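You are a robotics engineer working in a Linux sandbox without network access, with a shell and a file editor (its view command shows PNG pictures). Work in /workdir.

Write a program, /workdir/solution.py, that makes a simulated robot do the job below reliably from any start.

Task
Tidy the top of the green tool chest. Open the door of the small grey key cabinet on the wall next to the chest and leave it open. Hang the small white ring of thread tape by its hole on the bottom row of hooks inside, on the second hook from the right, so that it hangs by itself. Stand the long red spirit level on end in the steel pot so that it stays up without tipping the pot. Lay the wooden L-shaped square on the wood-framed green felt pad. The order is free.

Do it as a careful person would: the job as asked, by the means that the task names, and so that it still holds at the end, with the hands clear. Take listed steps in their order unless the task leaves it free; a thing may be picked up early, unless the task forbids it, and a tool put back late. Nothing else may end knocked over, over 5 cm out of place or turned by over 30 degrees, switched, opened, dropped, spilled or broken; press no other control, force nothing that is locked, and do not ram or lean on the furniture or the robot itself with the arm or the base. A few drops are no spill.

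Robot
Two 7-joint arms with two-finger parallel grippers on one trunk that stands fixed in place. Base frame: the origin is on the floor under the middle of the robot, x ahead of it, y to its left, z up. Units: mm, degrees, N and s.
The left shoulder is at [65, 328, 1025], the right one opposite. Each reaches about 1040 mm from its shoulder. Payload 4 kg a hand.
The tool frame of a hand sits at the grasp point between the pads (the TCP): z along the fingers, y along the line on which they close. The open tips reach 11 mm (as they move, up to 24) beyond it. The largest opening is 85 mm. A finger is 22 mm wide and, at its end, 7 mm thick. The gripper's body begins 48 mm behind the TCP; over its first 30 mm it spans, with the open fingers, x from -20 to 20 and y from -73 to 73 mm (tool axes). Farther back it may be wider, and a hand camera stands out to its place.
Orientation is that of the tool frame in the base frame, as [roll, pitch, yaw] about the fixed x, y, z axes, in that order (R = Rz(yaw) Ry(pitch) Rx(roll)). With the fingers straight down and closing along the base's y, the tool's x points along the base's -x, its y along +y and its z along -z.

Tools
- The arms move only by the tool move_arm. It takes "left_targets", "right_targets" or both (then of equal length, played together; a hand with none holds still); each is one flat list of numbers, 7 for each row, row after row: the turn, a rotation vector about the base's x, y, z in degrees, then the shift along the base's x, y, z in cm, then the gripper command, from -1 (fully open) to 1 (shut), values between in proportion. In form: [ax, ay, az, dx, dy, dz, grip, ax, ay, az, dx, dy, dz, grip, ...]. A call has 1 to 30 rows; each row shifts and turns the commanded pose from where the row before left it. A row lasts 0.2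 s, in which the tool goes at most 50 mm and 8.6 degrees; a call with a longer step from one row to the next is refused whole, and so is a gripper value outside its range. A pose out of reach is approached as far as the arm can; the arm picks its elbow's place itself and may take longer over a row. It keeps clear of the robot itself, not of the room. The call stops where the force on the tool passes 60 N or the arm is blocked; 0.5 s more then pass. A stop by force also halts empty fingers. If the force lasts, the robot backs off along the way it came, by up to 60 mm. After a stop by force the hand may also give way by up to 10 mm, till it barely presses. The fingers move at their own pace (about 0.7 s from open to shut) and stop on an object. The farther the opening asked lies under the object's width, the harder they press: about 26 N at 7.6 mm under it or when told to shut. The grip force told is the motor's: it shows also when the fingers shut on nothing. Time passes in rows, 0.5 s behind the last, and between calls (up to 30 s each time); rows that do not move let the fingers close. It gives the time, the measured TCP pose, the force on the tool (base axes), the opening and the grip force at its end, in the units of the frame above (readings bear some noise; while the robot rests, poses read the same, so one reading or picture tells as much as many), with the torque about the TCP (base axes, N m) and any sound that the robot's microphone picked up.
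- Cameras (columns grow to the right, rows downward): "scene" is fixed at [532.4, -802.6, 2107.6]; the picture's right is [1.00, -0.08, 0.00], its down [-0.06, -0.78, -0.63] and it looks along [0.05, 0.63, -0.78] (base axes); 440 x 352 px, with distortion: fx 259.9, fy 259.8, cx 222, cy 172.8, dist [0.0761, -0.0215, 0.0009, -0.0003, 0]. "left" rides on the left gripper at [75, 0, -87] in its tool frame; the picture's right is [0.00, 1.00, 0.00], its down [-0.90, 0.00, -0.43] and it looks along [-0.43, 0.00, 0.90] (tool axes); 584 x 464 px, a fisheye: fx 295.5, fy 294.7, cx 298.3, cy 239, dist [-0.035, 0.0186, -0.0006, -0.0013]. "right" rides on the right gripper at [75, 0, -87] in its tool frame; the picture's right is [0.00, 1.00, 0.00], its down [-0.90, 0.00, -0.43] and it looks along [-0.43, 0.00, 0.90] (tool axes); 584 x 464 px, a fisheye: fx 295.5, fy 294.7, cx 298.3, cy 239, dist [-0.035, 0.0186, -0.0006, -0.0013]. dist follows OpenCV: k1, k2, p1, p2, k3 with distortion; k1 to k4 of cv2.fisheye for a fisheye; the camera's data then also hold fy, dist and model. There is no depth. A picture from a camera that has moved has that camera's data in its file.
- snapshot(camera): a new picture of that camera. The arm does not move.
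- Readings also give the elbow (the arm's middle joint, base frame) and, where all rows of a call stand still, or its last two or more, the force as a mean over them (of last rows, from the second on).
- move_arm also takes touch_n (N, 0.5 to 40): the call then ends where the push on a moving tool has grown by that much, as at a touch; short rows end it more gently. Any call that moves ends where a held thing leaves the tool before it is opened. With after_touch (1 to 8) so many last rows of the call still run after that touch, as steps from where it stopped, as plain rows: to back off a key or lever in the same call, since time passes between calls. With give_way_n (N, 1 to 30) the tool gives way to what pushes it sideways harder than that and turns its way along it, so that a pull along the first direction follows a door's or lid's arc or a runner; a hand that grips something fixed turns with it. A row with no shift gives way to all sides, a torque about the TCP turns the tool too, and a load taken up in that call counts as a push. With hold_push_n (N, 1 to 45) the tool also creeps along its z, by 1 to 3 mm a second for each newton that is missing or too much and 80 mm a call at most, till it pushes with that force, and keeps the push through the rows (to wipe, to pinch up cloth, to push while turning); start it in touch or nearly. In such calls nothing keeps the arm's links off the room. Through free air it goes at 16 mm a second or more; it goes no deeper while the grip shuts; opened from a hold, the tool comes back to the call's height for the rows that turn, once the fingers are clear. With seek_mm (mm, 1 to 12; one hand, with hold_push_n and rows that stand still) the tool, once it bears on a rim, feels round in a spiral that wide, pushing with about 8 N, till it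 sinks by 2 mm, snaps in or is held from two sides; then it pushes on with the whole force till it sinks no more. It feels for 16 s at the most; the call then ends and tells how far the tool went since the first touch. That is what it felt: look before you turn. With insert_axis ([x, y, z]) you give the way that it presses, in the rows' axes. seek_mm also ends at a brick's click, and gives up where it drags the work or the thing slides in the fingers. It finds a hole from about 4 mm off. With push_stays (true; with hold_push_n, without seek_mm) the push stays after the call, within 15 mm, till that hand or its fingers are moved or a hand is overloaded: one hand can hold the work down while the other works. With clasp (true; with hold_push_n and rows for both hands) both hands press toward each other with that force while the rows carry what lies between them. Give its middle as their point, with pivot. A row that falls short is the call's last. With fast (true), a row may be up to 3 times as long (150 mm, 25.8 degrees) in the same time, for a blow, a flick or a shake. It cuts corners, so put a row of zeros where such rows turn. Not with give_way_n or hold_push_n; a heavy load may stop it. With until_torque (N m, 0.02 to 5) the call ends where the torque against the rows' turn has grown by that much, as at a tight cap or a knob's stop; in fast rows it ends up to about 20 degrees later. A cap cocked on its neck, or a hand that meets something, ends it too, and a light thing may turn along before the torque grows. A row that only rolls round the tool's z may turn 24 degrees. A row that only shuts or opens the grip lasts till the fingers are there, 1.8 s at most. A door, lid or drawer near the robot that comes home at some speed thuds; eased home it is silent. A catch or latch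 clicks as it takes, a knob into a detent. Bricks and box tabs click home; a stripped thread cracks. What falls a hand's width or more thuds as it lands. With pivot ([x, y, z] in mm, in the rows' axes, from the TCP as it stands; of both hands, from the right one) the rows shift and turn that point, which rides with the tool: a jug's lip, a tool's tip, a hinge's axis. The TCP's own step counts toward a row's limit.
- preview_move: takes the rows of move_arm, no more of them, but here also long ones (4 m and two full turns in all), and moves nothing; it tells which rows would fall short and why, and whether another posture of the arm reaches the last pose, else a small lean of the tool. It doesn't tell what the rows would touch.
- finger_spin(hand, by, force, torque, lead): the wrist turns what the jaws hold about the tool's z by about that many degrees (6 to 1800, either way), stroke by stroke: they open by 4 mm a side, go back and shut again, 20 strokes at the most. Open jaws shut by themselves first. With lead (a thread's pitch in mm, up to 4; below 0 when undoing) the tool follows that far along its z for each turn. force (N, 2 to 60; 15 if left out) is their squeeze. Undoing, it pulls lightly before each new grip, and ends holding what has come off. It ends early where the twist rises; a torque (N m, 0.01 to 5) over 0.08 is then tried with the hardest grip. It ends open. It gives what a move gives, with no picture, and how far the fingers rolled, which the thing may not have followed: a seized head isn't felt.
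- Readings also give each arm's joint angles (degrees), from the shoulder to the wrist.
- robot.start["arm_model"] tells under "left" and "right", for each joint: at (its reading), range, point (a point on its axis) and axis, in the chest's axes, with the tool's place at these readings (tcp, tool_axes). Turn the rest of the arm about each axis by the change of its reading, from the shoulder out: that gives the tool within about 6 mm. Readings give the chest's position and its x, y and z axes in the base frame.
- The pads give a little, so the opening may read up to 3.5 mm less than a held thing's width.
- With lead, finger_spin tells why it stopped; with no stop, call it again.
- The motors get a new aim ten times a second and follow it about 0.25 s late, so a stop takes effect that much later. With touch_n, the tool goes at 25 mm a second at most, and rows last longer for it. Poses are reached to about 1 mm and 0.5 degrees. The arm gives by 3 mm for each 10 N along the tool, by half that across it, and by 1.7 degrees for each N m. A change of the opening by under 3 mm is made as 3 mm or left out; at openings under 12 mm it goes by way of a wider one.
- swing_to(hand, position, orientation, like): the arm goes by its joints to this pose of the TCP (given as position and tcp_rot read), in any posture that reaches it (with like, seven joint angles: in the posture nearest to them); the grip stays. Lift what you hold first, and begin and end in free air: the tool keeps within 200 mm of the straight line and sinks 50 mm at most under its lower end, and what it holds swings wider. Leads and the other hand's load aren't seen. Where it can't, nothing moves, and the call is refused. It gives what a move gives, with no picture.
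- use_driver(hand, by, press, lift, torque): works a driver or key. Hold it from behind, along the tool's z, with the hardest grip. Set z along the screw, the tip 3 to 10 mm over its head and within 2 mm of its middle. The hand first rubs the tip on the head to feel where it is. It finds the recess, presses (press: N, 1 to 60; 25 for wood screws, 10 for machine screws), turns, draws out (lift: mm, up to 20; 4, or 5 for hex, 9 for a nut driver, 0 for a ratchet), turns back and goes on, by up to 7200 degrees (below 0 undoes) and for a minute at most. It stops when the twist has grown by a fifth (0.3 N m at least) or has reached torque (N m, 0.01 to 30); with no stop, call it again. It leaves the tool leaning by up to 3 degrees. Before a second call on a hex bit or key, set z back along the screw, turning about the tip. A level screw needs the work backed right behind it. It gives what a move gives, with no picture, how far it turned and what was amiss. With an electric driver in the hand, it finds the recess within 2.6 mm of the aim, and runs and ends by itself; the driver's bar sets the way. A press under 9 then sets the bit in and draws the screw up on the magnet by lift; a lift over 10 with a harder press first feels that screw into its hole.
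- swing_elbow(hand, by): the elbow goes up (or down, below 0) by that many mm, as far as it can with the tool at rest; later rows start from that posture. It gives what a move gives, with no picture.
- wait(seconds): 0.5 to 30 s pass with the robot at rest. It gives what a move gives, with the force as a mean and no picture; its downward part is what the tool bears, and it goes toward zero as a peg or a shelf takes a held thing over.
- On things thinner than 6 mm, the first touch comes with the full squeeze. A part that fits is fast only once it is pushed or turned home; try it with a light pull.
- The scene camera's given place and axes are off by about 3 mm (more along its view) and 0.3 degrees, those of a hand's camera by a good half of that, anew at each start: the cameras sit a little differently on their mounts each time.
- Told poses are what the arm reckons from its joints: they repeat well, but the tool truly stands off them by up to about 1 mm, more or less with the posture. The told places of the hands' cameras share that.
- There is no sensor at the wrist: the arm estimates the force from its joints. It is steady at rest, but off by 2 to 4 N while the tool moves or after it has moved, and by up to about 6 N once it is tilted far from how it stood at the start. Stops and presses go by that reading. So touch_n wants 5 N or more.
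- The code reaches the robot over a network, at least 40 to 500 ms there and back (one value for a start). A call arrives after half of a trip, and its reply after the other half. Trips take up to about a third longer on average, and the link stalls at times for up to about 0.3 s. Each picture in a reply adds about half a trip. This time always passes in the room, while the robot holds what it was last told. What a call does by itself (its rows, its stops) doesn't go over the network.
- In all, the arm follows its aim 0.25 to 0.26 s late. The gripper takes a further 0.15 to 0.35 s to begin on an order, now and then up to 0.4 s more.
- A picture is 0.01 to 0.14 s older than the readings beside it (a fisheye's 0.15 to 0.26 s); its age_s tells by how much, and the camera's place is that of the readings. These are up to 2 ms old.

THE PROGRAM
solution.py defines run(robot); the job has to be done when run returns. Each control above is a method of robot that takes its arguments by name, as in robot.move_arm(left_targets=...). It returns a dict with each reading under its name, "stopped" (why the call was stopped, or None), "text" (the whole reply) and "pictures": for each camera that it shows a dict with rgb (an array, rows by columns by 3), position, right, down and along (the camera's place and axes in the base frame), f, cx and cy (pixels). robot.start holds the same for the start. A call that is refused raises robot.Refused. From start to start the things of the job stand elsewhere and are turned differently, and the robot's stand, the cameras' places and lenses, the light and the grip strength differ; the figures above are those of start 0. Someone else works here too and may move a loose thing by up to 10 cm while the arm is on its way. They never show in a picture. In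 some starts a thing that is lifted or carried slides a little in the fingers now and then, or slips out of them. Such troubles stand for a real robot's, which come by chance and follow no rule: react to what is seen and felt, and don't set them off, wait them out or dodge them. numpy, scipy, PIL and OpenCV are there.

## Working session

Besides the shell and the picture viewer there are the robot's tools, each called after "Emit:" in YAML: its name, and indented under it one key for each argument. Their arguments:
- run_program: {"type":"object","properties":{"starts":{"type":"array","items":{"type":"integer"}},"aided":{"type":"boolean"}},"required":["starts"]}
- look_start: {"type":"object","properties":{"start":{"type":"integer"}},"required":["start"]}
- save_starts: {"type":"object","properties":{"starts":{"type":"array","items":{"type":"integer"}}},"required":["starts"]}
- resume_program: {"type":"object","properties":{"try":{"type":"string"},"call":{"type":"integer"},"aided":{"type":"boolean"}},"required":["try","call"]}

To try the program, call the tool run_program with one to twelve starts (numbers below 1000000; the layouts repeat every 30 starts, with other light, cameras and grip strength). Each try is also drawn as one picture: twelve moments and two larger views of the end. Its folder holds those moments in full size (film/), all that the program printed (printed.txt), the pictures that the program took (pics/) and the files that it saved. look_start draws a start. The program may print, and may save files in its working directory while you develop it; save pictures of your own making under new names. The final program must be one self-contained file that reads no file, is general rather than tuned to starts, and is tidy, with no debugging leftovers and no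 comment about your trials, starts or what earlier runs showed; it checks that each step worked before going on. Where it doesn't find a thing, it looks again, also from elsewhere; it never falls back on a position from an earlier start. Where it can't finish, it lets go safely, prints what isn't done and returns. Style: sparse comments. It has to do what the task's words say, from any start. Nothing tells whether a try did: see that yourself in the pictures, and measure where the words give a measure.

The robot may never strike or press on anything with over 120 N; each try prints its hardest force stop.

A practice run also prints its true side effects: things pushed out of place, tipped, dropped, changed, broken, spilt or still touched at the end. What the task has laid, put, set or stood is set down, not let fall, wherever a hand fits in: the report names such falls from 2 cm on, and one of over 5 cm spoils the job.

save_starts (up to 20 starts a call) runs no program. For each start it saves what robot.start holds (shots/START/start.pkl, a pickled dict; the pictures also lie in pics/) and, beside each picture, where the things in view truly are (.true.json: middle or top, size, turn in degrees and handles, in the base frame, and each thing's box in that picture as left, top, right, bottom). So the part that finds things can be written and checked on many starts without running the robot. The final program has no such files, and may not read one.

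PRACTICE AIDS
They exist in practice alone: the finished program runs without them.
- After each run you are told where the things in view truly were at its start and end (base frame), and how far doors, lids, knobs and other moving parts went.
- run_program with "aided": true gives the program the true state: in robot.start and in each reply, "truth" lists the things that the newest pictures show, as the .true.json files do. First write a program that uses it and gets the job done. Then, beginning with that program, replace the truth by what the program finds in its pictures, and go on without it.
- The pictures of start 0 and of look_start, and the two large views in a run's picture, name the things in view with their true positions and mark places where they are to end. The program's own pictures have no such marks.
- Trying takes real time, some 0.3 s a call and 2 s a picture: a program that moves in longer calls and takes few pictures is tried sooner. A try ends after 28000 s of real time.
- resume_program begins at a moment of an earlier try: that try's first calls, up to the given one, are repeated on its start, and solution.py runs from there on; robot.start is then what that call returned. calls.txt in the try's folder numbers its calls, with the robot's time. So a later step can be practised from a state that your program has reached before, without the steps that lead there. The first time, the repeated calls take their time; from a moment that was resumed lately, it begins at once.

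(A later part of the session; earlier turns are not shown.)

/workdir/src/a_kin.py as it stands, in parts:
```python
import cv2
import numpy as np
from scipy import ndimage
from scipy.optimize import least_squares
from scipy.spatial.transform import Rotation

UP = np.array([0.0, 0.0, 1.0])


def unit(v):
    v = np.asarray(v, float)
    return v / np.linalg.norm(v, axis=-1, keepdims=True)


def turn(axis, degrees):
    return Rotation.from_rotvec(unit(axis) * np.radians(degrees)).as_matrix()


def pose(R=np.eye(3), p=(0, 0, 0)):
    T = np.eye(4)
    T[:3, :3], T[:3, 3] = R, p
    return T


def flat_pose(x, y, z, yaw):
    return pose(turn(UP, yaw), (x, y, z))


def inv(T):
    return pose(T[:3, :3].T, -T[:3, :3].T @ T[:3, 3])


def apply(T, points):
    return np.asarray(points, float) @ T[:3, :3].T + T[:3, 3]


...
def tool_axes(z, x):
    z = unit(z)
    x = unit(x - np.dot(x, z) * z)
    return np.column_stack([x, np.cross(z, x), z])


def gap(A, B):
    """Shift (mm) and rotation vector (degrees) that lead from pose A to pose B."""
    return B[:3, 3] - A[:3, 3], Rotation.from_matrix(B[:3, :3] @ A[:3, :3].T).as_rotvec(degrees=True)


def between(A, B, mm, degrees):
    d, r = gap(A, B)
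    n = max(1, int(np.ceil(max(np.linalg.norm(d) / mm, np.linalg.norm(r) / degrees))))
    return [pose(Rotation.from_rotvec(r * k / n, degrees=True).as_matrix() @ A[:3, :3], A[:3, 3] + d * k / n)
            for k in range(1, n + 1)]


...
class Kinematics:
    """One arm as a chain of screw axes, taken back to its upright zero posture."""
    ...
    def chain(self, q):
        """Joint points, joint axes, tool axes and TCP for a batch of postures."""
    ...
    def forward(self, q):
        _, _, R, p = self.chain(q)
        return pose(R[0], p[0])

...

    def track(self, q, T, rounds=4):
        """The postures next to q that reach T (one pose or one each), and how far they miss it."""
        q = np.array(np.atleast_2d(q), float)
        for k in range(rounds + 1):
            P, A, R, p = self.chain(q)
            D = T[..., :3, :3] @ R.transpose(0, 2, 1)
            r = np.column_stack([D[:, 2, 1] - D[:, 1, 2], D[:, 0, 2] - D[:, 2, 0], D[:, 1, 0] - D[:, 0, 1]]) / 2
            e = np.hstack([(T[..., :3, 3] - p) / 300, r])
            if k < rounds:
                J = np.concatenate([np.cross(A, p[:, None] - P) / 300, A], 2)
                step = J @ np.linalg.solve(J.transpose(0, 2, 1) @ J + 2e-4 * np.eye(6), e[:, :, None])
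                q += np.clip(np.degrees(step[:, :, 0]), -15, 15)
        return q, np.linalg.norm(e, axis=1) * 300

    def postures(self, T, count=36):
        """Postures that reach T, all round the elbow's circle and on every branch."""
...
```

View /workdir/pics/a.png

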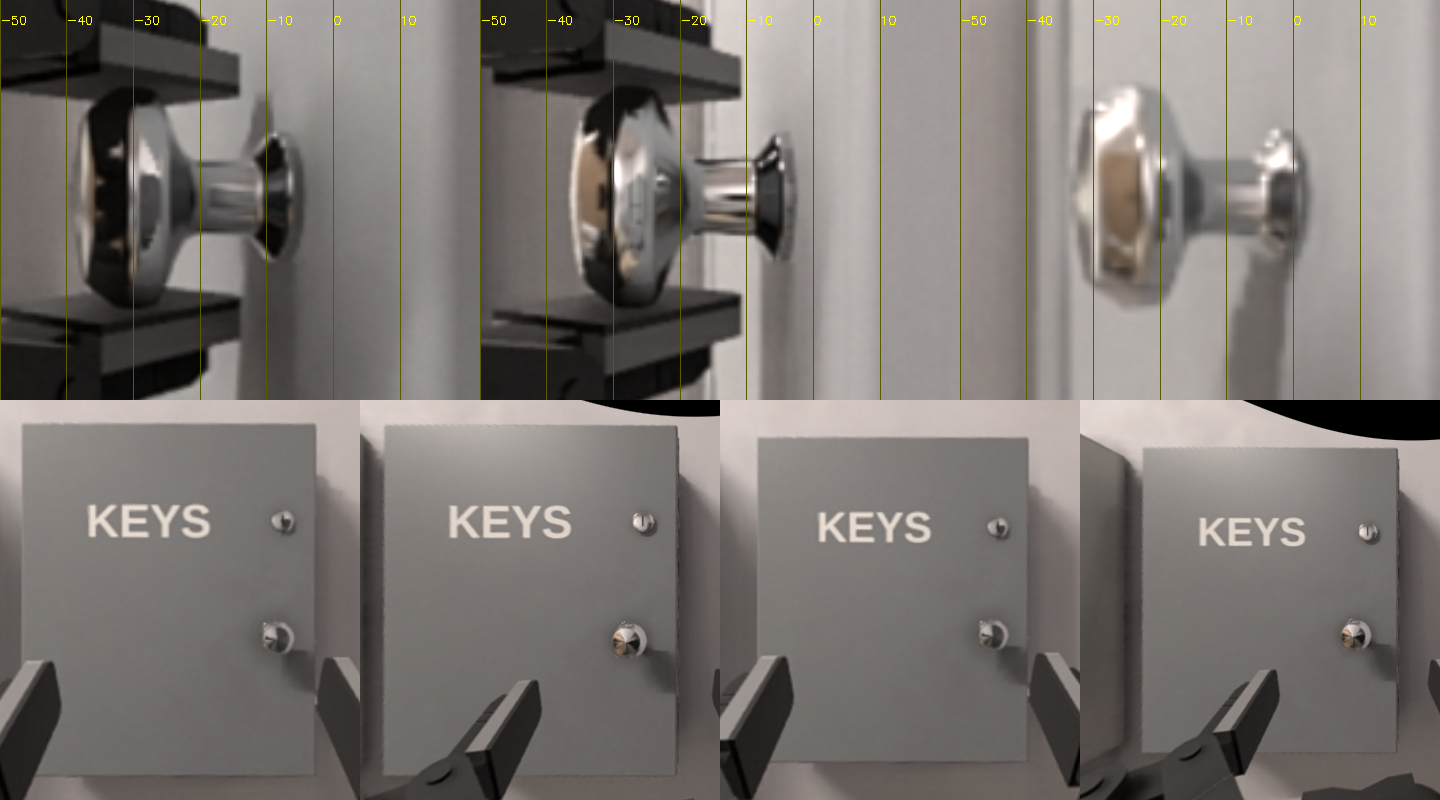

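View /workdir/runs/011_start0/film.png

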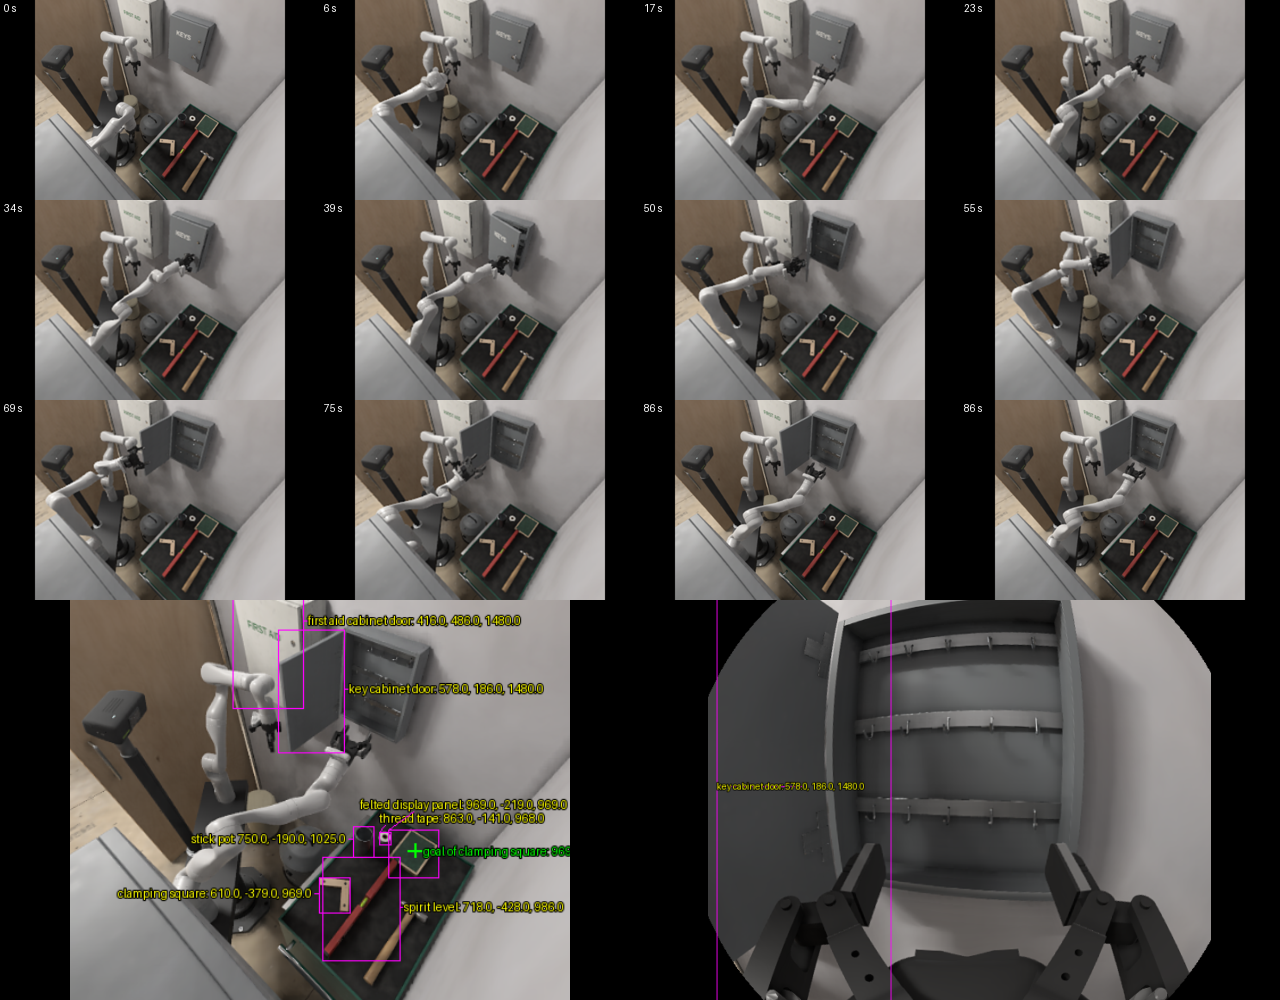

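```bash
cd /workdir
cat > src/c_motion.py <<'E'


class Trouble(Exception):
    pass


class Solid:
    """A box in some frame; `radius` widens and rounds its outline in that frame's x-y plane."""

    def __init__(self, frame, x, y, z, radius=0.0):
        low, high = np.array([x, y, z], float).T
        self.local = inv(frame @ pose(p=(low + high) / 2))
        self.half, self.radius = (high - low) / 2, radius

    def distance(self, points):
        x, y, z = np.abs(self.local[:3, :3] @ points.reshape(-1, 3).T + self.local[:3, 3:]) - self.half[:, None]
        flat = signed_length(x, y) - self.radius
        return signed_length(flat, z).reshape(points.shape[:-1])


def signed_length(a, b):
    return np.sqrt(np.maximum(a, 0) ** 2 + np.maximum(b, 0) ** 2) + np.minimum(np.maximum(a, b), 0)


def spare(centres, radii, solids, balls=None):
    """The least free space round each row of balls, up to FAR."""
    least = np.full(len(centres), FAR)
    if not centres.size:
        return least
    low, high = centres.min((0, 1)), centres.max((0, 1))
    middle, extent = (low + high) / 2, np.linalg.norm(high - low) / 2 + radii.max() + FAR
    for solid in solids:
        if solid.distance(middle) < extent:
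            least = np.minimum(least, (solid.distance(centres) - radii).min(1))
    if balls is not None:
        for *point, radius in balls[np.linalg.norm(balls[:, :3] - middle, axis=1) - balls[:, 3] < extent]:
            least = np.minimum(least, (np.linalg.norm(centres - point, axis=2) - radii).min(1) - radius)
    return least


def finger_reach(width):
    return np.sqrt(57.15 ** 2 - (width / 2 - 5.4) ** 2) - 32.5


def finger_balls(width):
    tip = finger_reach(width)
    return np.array([(x, side * (width / 2 + 4), tip - back, 6.5)
                     for side in (1, -1) for x in (-5.5, 5.5) for back in (5.5, 17, 29)])


def gripper_balls(width):
    linkage = [(width / 2 + 13, finger_reach(width) - 50, 19), (50, -66, 25), (17, -68, 24), (45, -90, 24)]
    return np.array([(0, side * y, z, r) for side in (1, -1) for y, z, r in linkage]
                    + [(0, 0, -108, 45), (0, 0, -145, 48), (78, 0, -104, 34), (50, 0, -128, 32)])


def link_balls(joints):
    first, second, share, radii = LINKS.T
    share = share[:, None]
    return joints[:, first.astype(int)] * (1 - share) + joints[:, second.astype(int)] * share, radii


def carried(balls, R, p):
    return p[:, None] + balls[:, :3] @ R.transpose(0, 2, 1), balls[:, 3]


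class Space:
    """What one arm has to keep clear of. Fingers and load may touch the solids named in `touch`."""

    def __init__(self, kin, solids, other=None, width=OPEN, load=None, touch=()):
        self.kin, self.other = kin, other
        self.solids = [s for group in solids.values() for s in group]
        self.untouched = [s for name, group in solids.items() if name not in touch for s in group]
        self.column = Solid(pose(p=kin.shoulder), (0, 0), (0, 0), (-300, 45), 60)
        self.body = gripper_balls(width)
        self.tips = finger_balls(width) if load is None else np.vstack([finger_balls(width), load])

    def hand(self, R, p):
        return np.minimum(spare(*carried(self.body, R, p), self.solids + [self.column], self.other),
                          spare(*carried(self.tips, R, p), self.untouched + [self.column], self.other))

    def links(self, joints, R, p):
        centres, radii = link_balls(joints)
        least = spare(centres, radii, self.solids, self.other)
        outer, sizes = carried(np.vstack([self.body[-4:], self.tips[::3]]), R, p)
        for k in (0, 2, 4):
            least = np.minimum(least, (np.linalg.norm(outer - centres[:, k:k + 1], axis=2) - sizes).min(1) - radii[k])
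        return least

    def __call__(self, q):
        joints, _, R, p = self.kin.chain(q)
        return np.minimum(self.hand(R, p), self.links(joints, R, p))


class Stroke:
    """Straight tool moves from `first` through legs of (pose, space), with a cost of its own."""

    def __init__(self, arm, first, legs, cost=0.0, **notes):
        self.arm, self.first, self.legs, self.cost = arm, first, legs, cost
        self.__dict__.update(notes)

    def steps(self):
        at = self.first
        for T, space in self.legs:
            yield np.array([at] + between(at, T, 25, 6)), space
            at = T

    def rehearse(self, q=None):
        """Costs, first and last postures of the ways in which the arm can do this, best first."""
        kin = self.arm.kin
        nothing = np.zeros(0), np.zeros((0, 7)), np.zeros((0, 7))
        if not all(kin.reaches(T) for T in [self.first] + [T for T, _ in self.legs]):
            return nothing
        steps = list(self.steps())
        hand = min(space.hand(Ts[:, :3, :3], Ts[:, :3, 3]).min() for Ts, space in steps)
        if hand < (0 if q is None else -GRACE):
            return nothing
        q = first = kin.postures(self.first) if q is None else np.atleast_2d(q)
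        worst = np.zeros(len(q))
        for Ts, space in steps:
            for T in Ts:
                if not len(q):
                    return nothing
                before = q
                q, miss = kin.track(q, T, 3)
                joints, _, R, p = kin.chain(q)
                room, margin, pace = space.links(joints, R, p), kin.margin(q), np.abs(q - before).max(1)
                worst = np.maximum(worst, np.maximum(40 - room, 0) + 1.5 * np.maximum(20 - margin, 0)
                                   + 1.5 * np.maximum(28 - q[:, 3], 0) + np.maximum(pace - 12, 0))
                good = (miss < 1.5) & (room > 0) & (margin > 3) & (pace < 30)
                q, first, worst = q[good], first[good], worst[good]
        order = np.argsort(worst)
        return worst[order] + self.cost + 1.5 * max(15 - hand, 0), first[order], q[order]


def best_strokes(strokes, start=None, keep=1):
    """The cheapest (cost, stroke, first postures, last posture), counting the way from `start`."""
    found = []
    for stroke in sorted(strokes, key=lambda s: s.cost):
        if len(found) >= keep and stroke.cost + 8 > found[keep - 1][0]:
            break
        costs, first, last = stroke.rehearse()
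        if len(costs):
            costs = costs + TRAVEL_COST * np.linalg.norm(first - (stroke.arm.q if start is None else start), axis=1)
            order = np.argsort(costs)
            order = order[costs[order] < costs[order[0]] + 8][:6]
            found.append((costs[order[0]], stroke, first[order], last[order[0]]))
            found.sort(key=lambda f: f[0])
    return found[:keep]


def route(space, start, goals, rng):
    """Joint-space way points from start to one of the goals, by a lazily checked road map."""
    kin = space.kin
    ends = np.vstack([start, goals])
    tight = space(ends) - 1

    def free(q, margin):
        eased = tight + 0.6 * np.abs(q[:, None] - ends).max(2)
        return space(q) > np.minimum(margin, eased.min(1))

    for count, spread, margin in ((0, 0, 35), (250, 22, 30), (400, 35, 18), (700, 50, 8)):
        share = rng.uniform(-0.4, 1.4, (count, 1)).clip(0, 1)
        q = start + share * (goals[rng.integers(len(goals), size=count)] - start)
        q = q + rng.normal(size=(count, 7)) * rng.uniform(0.3, 1.5, (count, 1)) * spread
        q = np.clip(q, kin.low + [6, 6, 6, 15, 6, 6, 6], kin.high - 6)
        q = np.vstack([ends, q[free(q, margin + 10)]]) if count else ends
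        tcp = kin.chain(q)[3]
        weights = cdist(q, q) + 0.15 * cdist(tcp, tcp) + 15
        checked = set()
        for _ in range(count + len(goals)):
            lengths, before = dijkstra(weights, indices=0, return_predecessors=True)
            path = [1 + int(np.argmin(lengths[1:len(ends)]))]
            if lengths[path[0]] > 1e5:
                break
            while path[-1]:
                path.append(before[path[-1]])
            for a, b in zip(path, path[1:]):
                if (a, b) not in checked:
                    checked.add((a, b))
                    if not free(np.linspace(q[a], q[b], int(np.abs(q[a] - q[b]).sum() / 5) + 2), margin).all():
                        weights[a, b] = weights[b, a] = 1e6
                        break
            else:
                return q[path[-2::-1]]
    return None


class Arm:
    def __init__(self, name, kin):
        self.name, self.kin = name, kin
        self.width = OPEN
        self.load = None

    def read(self, reply):
        self.q = np.array(reply[self.name + "_joint angles"], float)
        self.tcp = pose(Rotation.from_euler("xyz", reply[self.name + "_tcp_rot"], degrees=True).as_matrix(),
                        reply[self.name + "_position"])
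        self.opening = reply[self.name + "_opening"]
        self.force = np.array(reply[self.name + "_wrist_force"], float)

    def balls(self, q=None):
        joints, _, R, p = self.kin.chain(self.q if q is None else q)
        hand = np.vstack([gripper_balls(self.opening), finger_balls(self.opening)[::3]])
        if self.load is not None:
            hand = np.vstack([hand, self.load.held_balls()])
        return np.vstack([np.column_stack([c[0], r]) for c, r in (link_balls(joints), carried(hand, R, p))])


class Mover:
    """Moves the arms among the solids known so far."""

    def __init__(self, robot):
        self.robot = robot
        start = robot.start
        trunk = pose(np.array(start["chest axes"], float).T, start["chest position"])
        self.arms = [Arm(name, Kinematics(start["arm_model"][name], trunk)) for name in ("left", "right")]
        self.solids = {"trunk": [Solid(trunk, *box) for box in TRUNK]}
        self.rng = np.random.default_rng(0)
        self.read(start)

    def read(self, reply):
        for arm in self.arms:
            arm.read(reply)
        return reply["stopped"]

    def other(self, arm):
        return self.arms[self.arms[0] is arm]

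    def space(self, arm, width=None, load=None, touch=(), alone=False, **changed):
        other = self.other(arm)
        solids = {**self.solids, **changed,
                  "other shoulder": [Solid(pose(p=other.kin.shoulder), (0, 0), (0, 0), (-300, 60), 65)]}
        if load is None and arm.load is not None:
            load = arm.load.held_balls()
        return Space(arm.kin, solids, None if alone else other.balls(), arm.opening if width is None else width,
                     load, touch)

    def rows(self, arm, rows, **options):
        command = float(np.clip(1 - 2 * arm.width / OPEN, -1, 1))
        flat = [float(v) for shift, rotation in rows for v in (*rotation, *(np.asarray(shift) / 10), command)]
        return self.read(self.robot.move_arm(**{arm.name + "_targets": flat}, **options))

    def grip(self, arm, width):
        arm.width = width
        self.rows(arm, [(np.zeros(3), np.zeros(3))])

    def follow(self, arm, targets, mm=30, degrees=6, **options):
        """Straight moves through the targets; tells why the arm stopped early, if it did."""
        poses = [arm.tcp]
        for T in targets:
            poses += between(poses[-1], T, mm, degrees)
        rows = [gap(a, b) for a, b in zip(poses, poses[1:])]
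        for k in range(0, len(rows), 30):
            stopped = self.rows(arm, rows[k:k + 30], **options)
            if stopped:
                return stopped
        return None

    def move(self, arm, *targets, **options):
        stopped = self.follow(arm, targets, **options)
        if stopped or np.linalg.norm(gap(arm.tcp, targets[-1])[0]) > 8:
            raise Trouble(f"the {arm.name} arm did not get where it was sent ({stopped})")

    def swing(self, arm, q, depth=0):
        T = arm.kin.forward(q)
        try:
            stopped = self.read(self.robot.swing_to(
                hand=arm.name, position=T[:3, 3].tolist(), like=q.tolist(),
                orientation=Rotation.from_matrix(T[:3, :3]).as_euler("xyz", degrees=True).tolist()))
        except self.robot.Refused:
            if depth >= 3:
                return self.move(arm, T)
            self.swing(arm, (arm.q + q) / 2, depth + 1)
            return self.swing(arm, q, depth + 1)
        if stopped:
            raise Trouble(f"the {arm.name} arm was stopped on its way ({stopped})")

    def travel(self, arm, goals):
        path = route(self.space(arm), arm.q, np.atleast_2d(goals), self.rng)
        if path is None:
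            return False
        at = arm.q
        for q in path:
            for piece in np.linspace(at, q, int(np.abs(q - at).max() / 55) + 2)[1:]:
                self.swing(arm, piece)
            at = q
        return True
E
python3 - <<'E'
s=open('/workdir/src/a_kin.py').read()
head,rest=s.split("UP = np.array([0.0, 0.0, 1.0])\n")
open('/workdir/src/0_head.py','w').write('''import cv2
import numpy as np
from scipy import ndimage
from scipy.optimize import least_squares
from scipy.sparse.csgraph import dijkstra
from scipy.spatial.distance import cdist
from scipy.spatial.transform import Rotation

UP = np.array([0.0, 0.0, 1.0])
OPEN = 85.0
FAR = 60.0
GRACE = 4.0
TRAVEL_COST = 0.08

# Balls along the arm: the two joints they lie between, the share of the way, and the radius with a margin.
LINKS = np.array([(1, 3, 0.2, 64), (1, 3, 0.4, 62), (1, 3, 0.6, 62), (1, 3, 0.8, 64), (1, 3, 1, 72), (3, 5, 0.25, 62),
                  (3, 5, 0.5, 56), (3, 5, 0.75, 56), (3, 5, 1, 62), (5, 6, 0.35, 54), (5, 6, 0.7, 50)])
# The robot's own beam, mast and head, in the trunk's frame.
TRUNK = [((-140, 160), (-450, 450), (-1025, -280)), ((-105, -15), (-45, 45), (-300, 500)),
         ((-110, 75), (-105, 105), (455, 600))]
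''')
rest=rest.replace('''    def track(self''','''    def reaches(self, T):
        return np.linalg.norm(T[:3, 3] - self.hand * T[:3, 2] - self.shoulder) < self.upper + self.fore - 3

    def track(self''')
open('/workdir/src/a_kin.py','w').write(rest)
E
cat > dev/e7.py <<'E'
FURNITURE={'walls':[((80,400),(-1000,2000),(0,3000)),((-3000,200),(-1200,-800),(0,3000)),((-3000,200),(780,1200),(0,3000))],
 'cab':[((-35,80),(-300,2),(1300,1660)),((-100,80),(138,505),(1238,1722))],
 'chest':[((-800,-45),(-800,-295),(0,970)),((-2000,-888),(-850,-310),(0,1810)),((-730,-50),(-720,-340),(0,1095))]}
def true_room(st):
    k=[t for t in st['truth'] if t['name']=='key cabinet door'][0]; p=np.array(k['pivot']); d=np.array(k['centre'])-p
    yaw=round((np.degrees(np.arctan2(d[1],d[0]))+87)/45)*45
    return flat_pose(p[0],p[1],0,yaw)
def run(robot):
    import time
    np.set_printoptions(precision=1,suppress=True,linewidth=170)
    room=true_room(robot.start); m=Mover(robot)
    for k,v in FURNITURE.items(): m.solids[k]=[Solid(room,*b) for b in v]
    def look(arms,eyes,target,rolls=(0,30,-30)):
        t=time.time(); S=[]
        for arm in arms:
            sp=m.space(arm)
            for i,e in enumerate(eyes):
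                for roll in rolls:
                    E=apply(room,e); R=tool_axes(apply(room,target)-E,UP)@turn(UP,roll)@turn([0,1,0],25.5+10)
                    T=pose(R,E-R@[75,0,-87.]); S.append(Stroke(arm,T,[(T,sp)],i*5+abs(roll)/5))
        f=best_strokes(S); t1=time.time()
        if not f: print('cannot',eyes); return
        arm=f[0][1].arm
        ok=m.travel(arm,f[0][2]); T0=arm.tcp
        m.read(robot.wait(seconds=0.5)); print(arm.name,ok,round(f[0][0]),'plan %.1f %.1f'%(t1-t,time.time()-t1),*gap(T0,arm.tcp),gap(arm.tcp,f[0][1].first)[0])
        robot.snapshot(camera=arm.name); return arm
    main=min(m.arms,key=lambda a:np.linalg.norm(a.kin.shoulder-apply(room,(-390,-560,1025))))
    look([main],[(-420,-330,1400),(-480,-300,1400),(-420,-250,1400)],(-390,-540,960))
    look([main],[(-260,-360,1300),(-300,-330,1300),(-350,-300,1300)],(-220,-500,960))
    look([main],[(-550,-350,1280),(-520,-300,1280)],(-500,-450,960))
    look([main],[(-350,-200,1470),(-350,-280,1450),(-420,-250,1450)],(0,-170,1480))
    look([m.other(main)],[(-520,-80,1400),(-600,-50,1400),(-450,50,1350),(-650,-150,1400)],apply(inv(room),main.tcp[:3,3]))
    look([main],[(-500,-330,1450),(-480,-250,1450)],(-390,-540,960))
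E
cat > dev/build.sh <<'E'
#!/bin/bash
# build.sh [extra files]: src + extras -> solution.py
cd /workdir; cat src/*.py "$@" > solution.py; python3 -c "import solution" && wc -l solution.py
E
chmod +x dev/build.sh; dev/build.sh dev/e7.py
```

```text
538 solution.py
```

Emit:
run_program:
  starts: [1,4,7,14,19,27]
  aided: true

```text
start 1: the program ran to its end; ended at 53 s after 32 calls; force stops 0; side effects: none; picture: runs/013_start1/film.png
truly, at the start (base frame, mm): key cabinet door middle [791.0, 337.0, 1480.0], turned to 0.0 degrees (shut 0.0, open 105.0); thread tape middle [863.0, 0.0, 968.0], turned 45.0 degrees; spirit level middle [718.0, -286.0, 986.0], turned 45.0 degrees; stick pot middle [772.0, -51.0, 1025.0], turned 97.0 degrees; clamping square middle [534.0, -312.0, 969.0], turned 71.0 degrees; felted display panel middle [991.0, -212.0, 969.0], turned -105.0 degrees; top left locker door middle [196.0, -550.0, 1357.0], turned to 0.0 degrees (shut 0.0, open 105.0)
truly, at the end (base frame, mm): key cabinet door middle [791.0, 337.0, 1480.0], turned to 0.0 degrees (shut 0.0, open 105.0); thread tape middle [863.0, 0.0, 968.0], turned 45.0 degrees; spirit level middle [718.0, -286.0, 986.0], turned 45.0 degrees; stick pot middle [772.0, -51.0, 1025.0], turned 97.0 degrees; clamping square middle [534.0, -312.0, 969.0], turned 71.0 degrees; felted display panel middle [991.0, -212.0, 969.0], turned -105.0 degrees
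truly, parts that move: key cabinet door turns from 0 (shut) to 105 (open) degrees: 0 at the start, 0 to 0 on the way, 0 at the end; top left locker door turns from 0 (shut) to 105 (open) degrees: 0 at the start, 0 to 0 on the way, 0 at the end; top tool cabinet drawer slides from 0 (shut) to 375 (open) mm: 0 at the start, 0 to 0 on the way, 0 at the end; second tool cabinet drawer slides from 0 (shut) to 375 (open) mm: 0 at the start, 0 to 0 on the way, 0 at the end; first aid cabinet door turns from 0 (shut) to 105 (open) degrees: 0 at the start, 0 to 0 on the way, 0 at the end
right True 10 plan 0.0 13.9 [-0.2 -0.5  0.3] [ 0.  -0.  -0.1] [ 0.4 -0.1  0.3]
right True 7 plan 0.0 5.8 [-0.2  0.1  0.2] [0. 0. 0.] [-0.5  0.2  0.4]
right True 7 plan 0.0 13.3 [ 0.3  0.  -0.1] [0. 0. 0.] [-0.2  0.2 -0.2]
right True 11 plan 0.0 16.1 [ 0.2  0.2 -0.5] [0. 0. 0.] [-0.   0.3 -0.1]
left True 25 plan 0.1 24.2 [-0.2 -0.3 -0.1] [0. 0. 0.] [0.2 0.  0.1]
right True 15 plan 0.0 15.6 [0.  0.1 0.1] [-0.   0.1 -0. ] [ 0.1 -0.1 -0.1]

start 4: the program ran to its end; ended at 49 s after 31 calls; force stops 0; side effects: none; picture: runs/013_start4/film.png
truly, at the start (base frame, mm): key cabinet door middle [898.0, -321.0, 1480.0], turned to 0.0 degrees (shut 0.0, open 105.0); thread tape middle [710.0, -610.0, 968.0], turned 0.0 degrees; spirit level middle [405.0, -710.0, 986.0], turned 0.0 degrees; stick pot middle [606.0, -560.0, 1025.0], turned 47.0 degrees; clamping square middle [299.0, -590.0, 969.0], turned 179.0 degrees; felted display panel middle [730.0, -740.0, 969.0], turned 0.0 degrees; top tool cabinet drawer middle [500.0, -631.0, 872.0], slid to 0.0 (shut 0.0, open 375.0); back room door middle [508.0, 747.0, 1028.0], turned to 93.0 degrees (shut 0.0, open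 100.0)
truly, at the end (base frame, mm): key cabinet door middle [898.0, -321.0, 1480.0], turned to 0.0 degrees (shut 0.0, open 105.0); thread tape middle [710.0, -610.0, 968.0], turned 0.0 degrees; spirit level middle [405.0, -710.0, 986.0], turned 0.0 degrees; stick pot middle [606.0, -560.0, 1025.0], turned 47.0 degrees; clamping square middle [299.0, -590.0, 969.0], turned 179.0 degrees; felted display panel middle [730.0, -740.0, 969.0], turned 0.0 degrees
truly, parts that move: key cabinet door turns from 0 (shut) to 105 (open) degrees: 0 at the start, 0 to 0 on the way, 0 at the end; top tool cabinet drawer slides from 0 (shut) to 375 (open) mm: 0 at the start, 0 to 0 on the way, 0 at the end; back room door turns from 0 (shut) to 100 (open) degrees: 93 at the start, 93 to 93 on the way, 93 at the end; second tool cabinet drawer slides from 0 (shut) to 375 (open) mm: 0 at the start, 0 to 0 on the way, 0 at the end
right True 8 plan 0.0 10.1 [-0.3 -0.1 -0.2] [-0.   0.  -0.1] [ 0.1 -0.1 -0.1]
right True 4 plan 0.0 5.1 [-0.3  0.   0.3] [ 0.  -0.   0.1] [-0.3  0.2 -0.6]
right True 12 plan 0.0 13.7 [ 0.2 -0.2 -0.1] [-0.   0.1 -0.1] [-0.5  0.2  0. ]
right True 12 plan 0.0 16.1 [ 0.5  0.5 -0.3] [-0.1  0.1 -0. ] [-0.1 -0.  -0.3]
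left True 24 plan 0.0 20.3 [-0.1  0.2  0.4] [ 0.1 -0.1  0. ] [ 0.2  0.2 -0.4]
right True 13 plan 0.0 16.4 [-0.1 -0.2  0.1] [0. 0. 0.] [-0.3  0.1  0. ]

start 7: the program ran to its end; ended at 25 s after 17 calls; force stops 0; side effects: none; picture: runs/013_start7/film.png
truly, at the start (base frame, mm): key cabinet door middle [321.0, 798.0, 1480.0], turned to 0.0 degrees (shut 0.0, open 105.0); thread tape middle [610.0, 610.0, 968.0], turned 90.0 degrees; spirit level middle [710.0, 305.0, 986.0], turned 90.0 degrees; stick pot middle [632.0, 467.0, 1025.0], turned -176.0 degrees; clamping square middle [586.0, 339.0, 969.0], turned -69.0 degrees; felted display panel middle [831.0, 623.0, 969.0], turned 70.0 degrees; top left locker door middle [528.0, -251.0, 1357.0], turned to 0.0 degrees (shut 0.0, open 105.0); top middle locker door middle [528.0, -551.0, 1357.0], turned to 0.0 degrees (shut 0.0, open 105.0); top tool cabinet drawer middle [631.0, 400.0, 872.0], slid to 0.0 (shut 0.0, open 375.0); second tool cabinet drawer middle [631.0, 400.0, 779.0], slid to 0.0 (shut 0.0, open 375.0)
truly, at the end (base frame, mm): key cabinet door middle [321.0, 798.0, 1480.0], turned to 0.0 degrees (shut 0.0, open 105.0); thread tape middle [610.0, 610.0, 968.0], turned 90.0 degrees; spirit level middle [710.0, 305.0, 986.0], turned 90.0 degrees; stick pot middle [632.0, 467.0, 1025.0], turned -176.0 degrees; clamping square middle [586.0, 339.0, 969.0], turned -69.0 degrees; felted display panel middle [831.0, 623.0, 969.0], turned 70.0 degrees; top left locker door middle [528.0, -251.0, 1357.0], turned to 0.0 degrees (shut 0.0, open 105.0); top middle locker door middle [528.0, -551.0, 1357.0], turned to 0.0 degrees (shut 0.0, open 105.0)
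truly, parts that move: key cabinet door turns from 0 (shut) to 105 (open) degrees: 0 at the start, 0 to 0 on the way, 0 at the end; top left locker door turns from 0 (shut) to 105 (open) degrees: 0 at the start, 0 to 0 on the way, 0 at the end; top middle locker door turns from 0 (shut) to 105 (open) degrees: 0 at the start, 0 to 0 on the way, 0 at the end; top tool cabinet drawer slides from 0 (shut) to 375 (open) mm: 0 at the start, 0 to 0 on the way, 0 at the end; second tool cabinet drawer slides from 0 (shut) to 375 (open) mm: 0 at the start, 0 to 0 on the way, 0 at the end
left True 12 plan 0.0 12.7 [ 0.   0.3 -0.2] [-0. -0.  0.] [0.3 0.2 0.3]
left True 3 plan 0.0 4.5 [ 0.  -0.4  0.4] [0.1 0.  0.1] [-0.2 -0.1  0.3]
left True 5 plan 0.0 6.2 [0.1 0.3 0.1] [-0.   0.1  0. ] [ 0.1 -0.3 -0.4]
left True 7 plan 0.0 9.6 [ 0.  -0.2 -0.3] [-0.   0.  -0.1] [ 0.   0.  -0.1]
cannot [(-520, -80, 1400), (-600, -50, 1400), (-450, 50, 1350), (-650, -150, 1400)]
left True 7 plan 0.0 7.6 [ 0.  -0.1  0. ] [ 0.  -0.1  0.1] [-0.2  0.1 -0.1]

start 14: the program ran to its end; ended at 69 s after 35 calls; force stops 0; side effects: none; picture: runs/013_start14/film.png
truly, at the start (base frame, mm): key cabinet door middle [791.0, 267.0, 1480.0], turned to 0.0 degrees (shut 0.0, open 105.0); thread tape middle [863.0, -71.0, 968.0], turned 45.0 degrees; spirit level middle [718.0, -357.0, 986.0], turned 45.0 degrees; stick pot middle [796.0, -144.0, 1025.0], turned -165.0 degrees; clamping square middle [672.0, -210.0, 969.0], turned -51.0 degrees; felted display panel middle [963.0, -308.0, 969.0], turned -50.0 degrees; top left locker door middle [196.0, -621.0, 1357.0], turned to 0.0 degrees (shut 0.0, open 105.0); first aid cabinet door middle [416.0, 557.0, 1480.0],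 turned to 0.0 degrees (shut 0.0, open 105.0)
truly, at the end (base frame, mm): key cabinet door middle [791.0, 267.0, 1480.0], turned to 0.0 degrees (shut 0.0, open 105.0); thread tape middle [863.0, -71.0, 968.0], turned 45.0 degrees; spirit level middle [718.0, -357.0, 986.0], turned 45.0 degrees; stick pot middle [796.0, -144.0, 1025.0], turned -165.0 degrees; clamping square middle [672.0, -210.0, 969.0], turned -51.0 degrees; felted display panel middle [963.0, -308.0, 969.0], turned -50.0 degrees
truly, parts that move: key cabinet door turns from 0 (shut) to 105 (open) degrees: 0 at the start, 0 to 0 on the way, 0 at the end; top left locker door turns from 0 (shut) to 105 (open) degrees: 0 at the start, 0 to 0 on the way, 0 at the end; first aid cabinet door turns from 0 (shut) to 105 (open) degrees: 0 at the start, 0 to 0 on the way, 0 at the end; top tool cabinet drawer slides from 0 (shut) to 375 (open) mm: 0 at the start, 0 to 0 on the way, 0 at the end; second tool cabinet drawer slides from 0 (shut) to 375 (open) mm: 0 at the start, 0 to 0 on the way, 0 at the end
right True 10 plan 0.0 11.9 [-0.1 -0.3  0.1] [ 0.1 -0.1 -0. ] [ 0.1 -0.  -0.1]
right True 3 plan 0.0 4.9 [-0.4  0.1  0.4] [-0.   0.  -0.1] [ 0.1  0.1 -0.1]
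right True 8 plan 0.0 9.2 [ 0.5 -0.5  0.1] [-0.   0.1 -0.1] [ 0.  -0.1 -0.3]
right True 10 plan 0.0 13.0 [-0.4  1.1 -0.9] [-0.   0.1  0. ] [ 0.3 -0.1  0.1]
left True 34 plan 0.1 64.5 [0.2 0.1 0. ] [0. 0. 0.] [ 0.1 -0.2 -0.1]
right True 15 plan 0.0 13.5 [0.2 0.  0.2] [0. 0. 0.] [ 0.  -0.  -0.1]

start 19: the program crashed; ended at 46 s after 27 calls; force stops 0; side effects: none; picture: runs/013_start19/film.png
truly, at the start (base frame, mm): key cabinet door middle [421.0, 798.0, 1480.0], turned to 0.0 degrees (shut 0.0, open 105.0); thread tape middle [710.0, 610.0, 968.0], turned 90.0 degrees; spirit level middle [810.0, 305.0, 986.0], turned 90.0 degrees; stick pot middle [685.0, 397.0, 1025.0], turned -116.0 degrees; clamping square middle [693.0, 239.0, 969.0], turned 89.0 degrees; felted display panel middle [943.0, 618.0, 969.0], turned -77.0 degrees; top left locker door middle [628.0, -251.0, 1357.0], turned to 0.0 degrees (shut 0.0, open 105.0); top left locker thumb turn middle [619.0, -348.0, 1440.0], turned to 90.0 degrees (shut 0.0, open 90.0); top middle locker door middle [628.0, -551.0, 1357.0], turned to 0.0 degrees (shut 0.0, open 105.0); top tool cabinet drawer middle [731.0, 400.0, 872.0], slid to 0.0 (shut 0.0, open 375.0)
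truly, at the end (base frame, mm): key cabinet door middle [421.0, 798.0, 1480.0], turned to 0.0 degrees (shut 0.0, open 105.0); thread tape middle [710.0, 610.0, 968.0], turned 90.0 degrees; spirit level middle [810.0, 305.0, 986.0], turned 90.0 degrees; stick pot middle [685.0, 397.0, 1025.0], turned -116.0 degrees; felted display panel middle [943.0, 618.0, 969.0], turned -77.0 degrees
truly, parts that move: key cabinet door turns from 0 (shut) to 105 (open) degrees: 0 at the start, 0 to 0 on the way, 0 at the end; top left locker door turns from 0 (shut) to 105 (open) degrees: 0 at the start, 0 to 0 on the way, 0 at the end; top left locker thumb turn turns from 0 (shut) to 90 (open) degrees: 90 at the start, 90 to 90 on the way, 90 at the end; top middle locker door turns from 0 (shut) to 105 (open) degrees: 0 at the start, 0 to 0 on the way, 0 at the end; top tool cabinet drawer slides from 0 (shut) to 375 (open) mm: 0 at the start, 0 to 0 on the way, 0 at the end; second tool cabinet drawer slides from 0 (shut) to 375 (open) mm: 0 at the start, 0 to 0 on the way, 0 at the end
^^^^^^^^^^^^^^^^
           ~~~~~~~~~~~~^^
Refused: it found no way there; nothing moved

During handling of the above exception, another exception occurred:

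Traceback (most recent call last):
  File "solution.py", line 485, in swing
    stopped = self.read(self.robot.swing_to(
                        ~~~~~~~~~~~~~~~~~~~^
Refused: it found no way there; nothing moved

During handling of the above exception, another exception occurred:

Traceback (most recent call last):
  File "solution.py", line 537, in run
    look([m.other(main)],[(-520,-80,1400),(-600,-50,1400),(-450,50,1350),(-650,-150,1400)],apply(inv(room),main.tcp[:3,3]))
    ~~~~^^^^^^^^^^^^^^^^^^^^^^^^^^^^^^^^^^^^^^^^^^^^^^^^^^^^^^^^^^^^^^^^^^^^^^^^^^^^^^^^^^^^^^^^^^^^^^^^^^^^^^^^^^^^^^^^^^^
  File "solution.py", line 529, in look
    ok=m.travel(arm,f[0][2]); T0=arm.tcp
  File "solution.py", line 503, in travel
    self.swing(arm, piece)
    ~~~~~~~~~~^^^^^^^^^^^^
  File "solution.py", line 492, in swing
    return self.swing(arm, q, depth + 1)
           ~~~~~~~~~~^^^^^^^^^^^^^^^^^^^
  File "solution.py", line 492, in swing
    return self.swing(arm, q, depth + 1)
           ~~~~~~~~~~^^^^^^^^^^^^^^^^^^^
  File "solution.py", line 492, in swing
    return self.swing(arm, q, depth + 1)
           ~~~~~~~~~~^^^^^^^^^^^^^^^^^^^
  File "solution.py", line 490, in swing
    return self.move(arm, T)
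           ~~~~~~~~~^^^^^^^^
  File "solution.py", line 480, in move
    raise Trouble(f"the {arm.name} arm did not get where it was sent ({stopped})")
<run_path>.Trouble: the right arm did not get where it was sent (None)

start 27: the program ran to its end; ended at 53 s after 31 calls; force stops 0; side effects: none; picture: runs/013_start27/film.png
truly, at the start (base frame, mm): key cabinet door middle [848.0, -371.0, 1480.0], turned to 0.0 degrees (shut 0.0, open 105.0); thread tape middle [660.0, -660.0, 968.0], turned 0.0 degrees; spirit level middle [355.0, -760.0, 986.0], turned 0.0 degrees; stick pot middle [396.0, -629.0, 1025.0], turned 1.0 degrees; clamping square middle [252.0, -623.0, 969.0], turned -88.0 degrees; felted display panel middle [680.0, -790.0, 969.0], turned 0.0 degrees; back room door middle [458.0, 697.0, 1028.0], turned to 93.0 degrees (shut 0.0, open 100.0); top tool cabinet drawer middle [450.0, -681.0, 872.0], slid to 0.0 (shut 0.0, open 375.0)
truly, at the end (base frame, mm): key cabinet door middle [848.0, -371.0, 1480.0], turned to 0.0 degrees (shut 0.0, open 105.0); thread tape middle [660.0, -660.0, 968.0], turned 0.0 degrees; spirit level middle [355.0, -760.0, 986.0], turned 0.0 degrees; stick pot middle [396.0, -629.0, 1025.0], turned 1.0 degrees; clamping square middle [252.0, -623.0, 969.0], turned -88.0 degrees; felted display panel middle [680.0, -790.0, 969.0], turned 0.0 degrees
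truly, parts that move: key cabinet door turns from 0 (shut) to 105 (open) degrees: 0 at the start, 0 to 0 on the way, 0 at the end; back room door turns from 0 (shut) to 100 (open) degrees: 93 at the start, 93 to 93 on the way, 93 at the end; top tool cabinet drawer slides from 0 (shut) to 375 (open) mm: 0 at the start, 0 to 0 on the way, 0 at the end; second tool cabinet drawer slides from 0 (shut) to 375 (open) mm: 0 at the start, 0 to 0 on the way, 0 at the end
right True 8 plan 0.0 10.7 [-0.1  0.  -0.2] [-0.1 -0.1 -0. ] [ 0.3 -0.1 -0.1]
right True 5 plan 0.0 6.3 [-0.4  0.2  0.4] [ 0.1 -0.1  0.1] [-0.1 -0.2 -0.5]
right True 10 plan 0.0 9.4 [ 0.3  0.1 -0.1] [0.1 0.1 0. ] [-0.1 -0.3  0.1]
right True 14 plan 0.0 21.4 [-1.  -0.1 -0.1] [ 0.  -0.1  0. ] [ 0.3 -0.1  0.1]
left True 24 plan 0.1 22.8 [ 0.1  0.1 -0.1] [0. 0. 0.] [ 0.1 -0.2 -0.6]
right True 14 plan 0.0 18.3 [ 0.1 -0.2 -0.2] [ 0.1  0.1 -0.1] [0.  0.3 0.1]
```

```bash
cd /workdir; ls runs
```

```text
002_start1
004_start0
005_start0
006_start0
007_start0
008_start0
009_start0
010_start0
011_start0
012_start0
013_start1
013_start14
013_start19
013_start27
013_start4
013_start7
```

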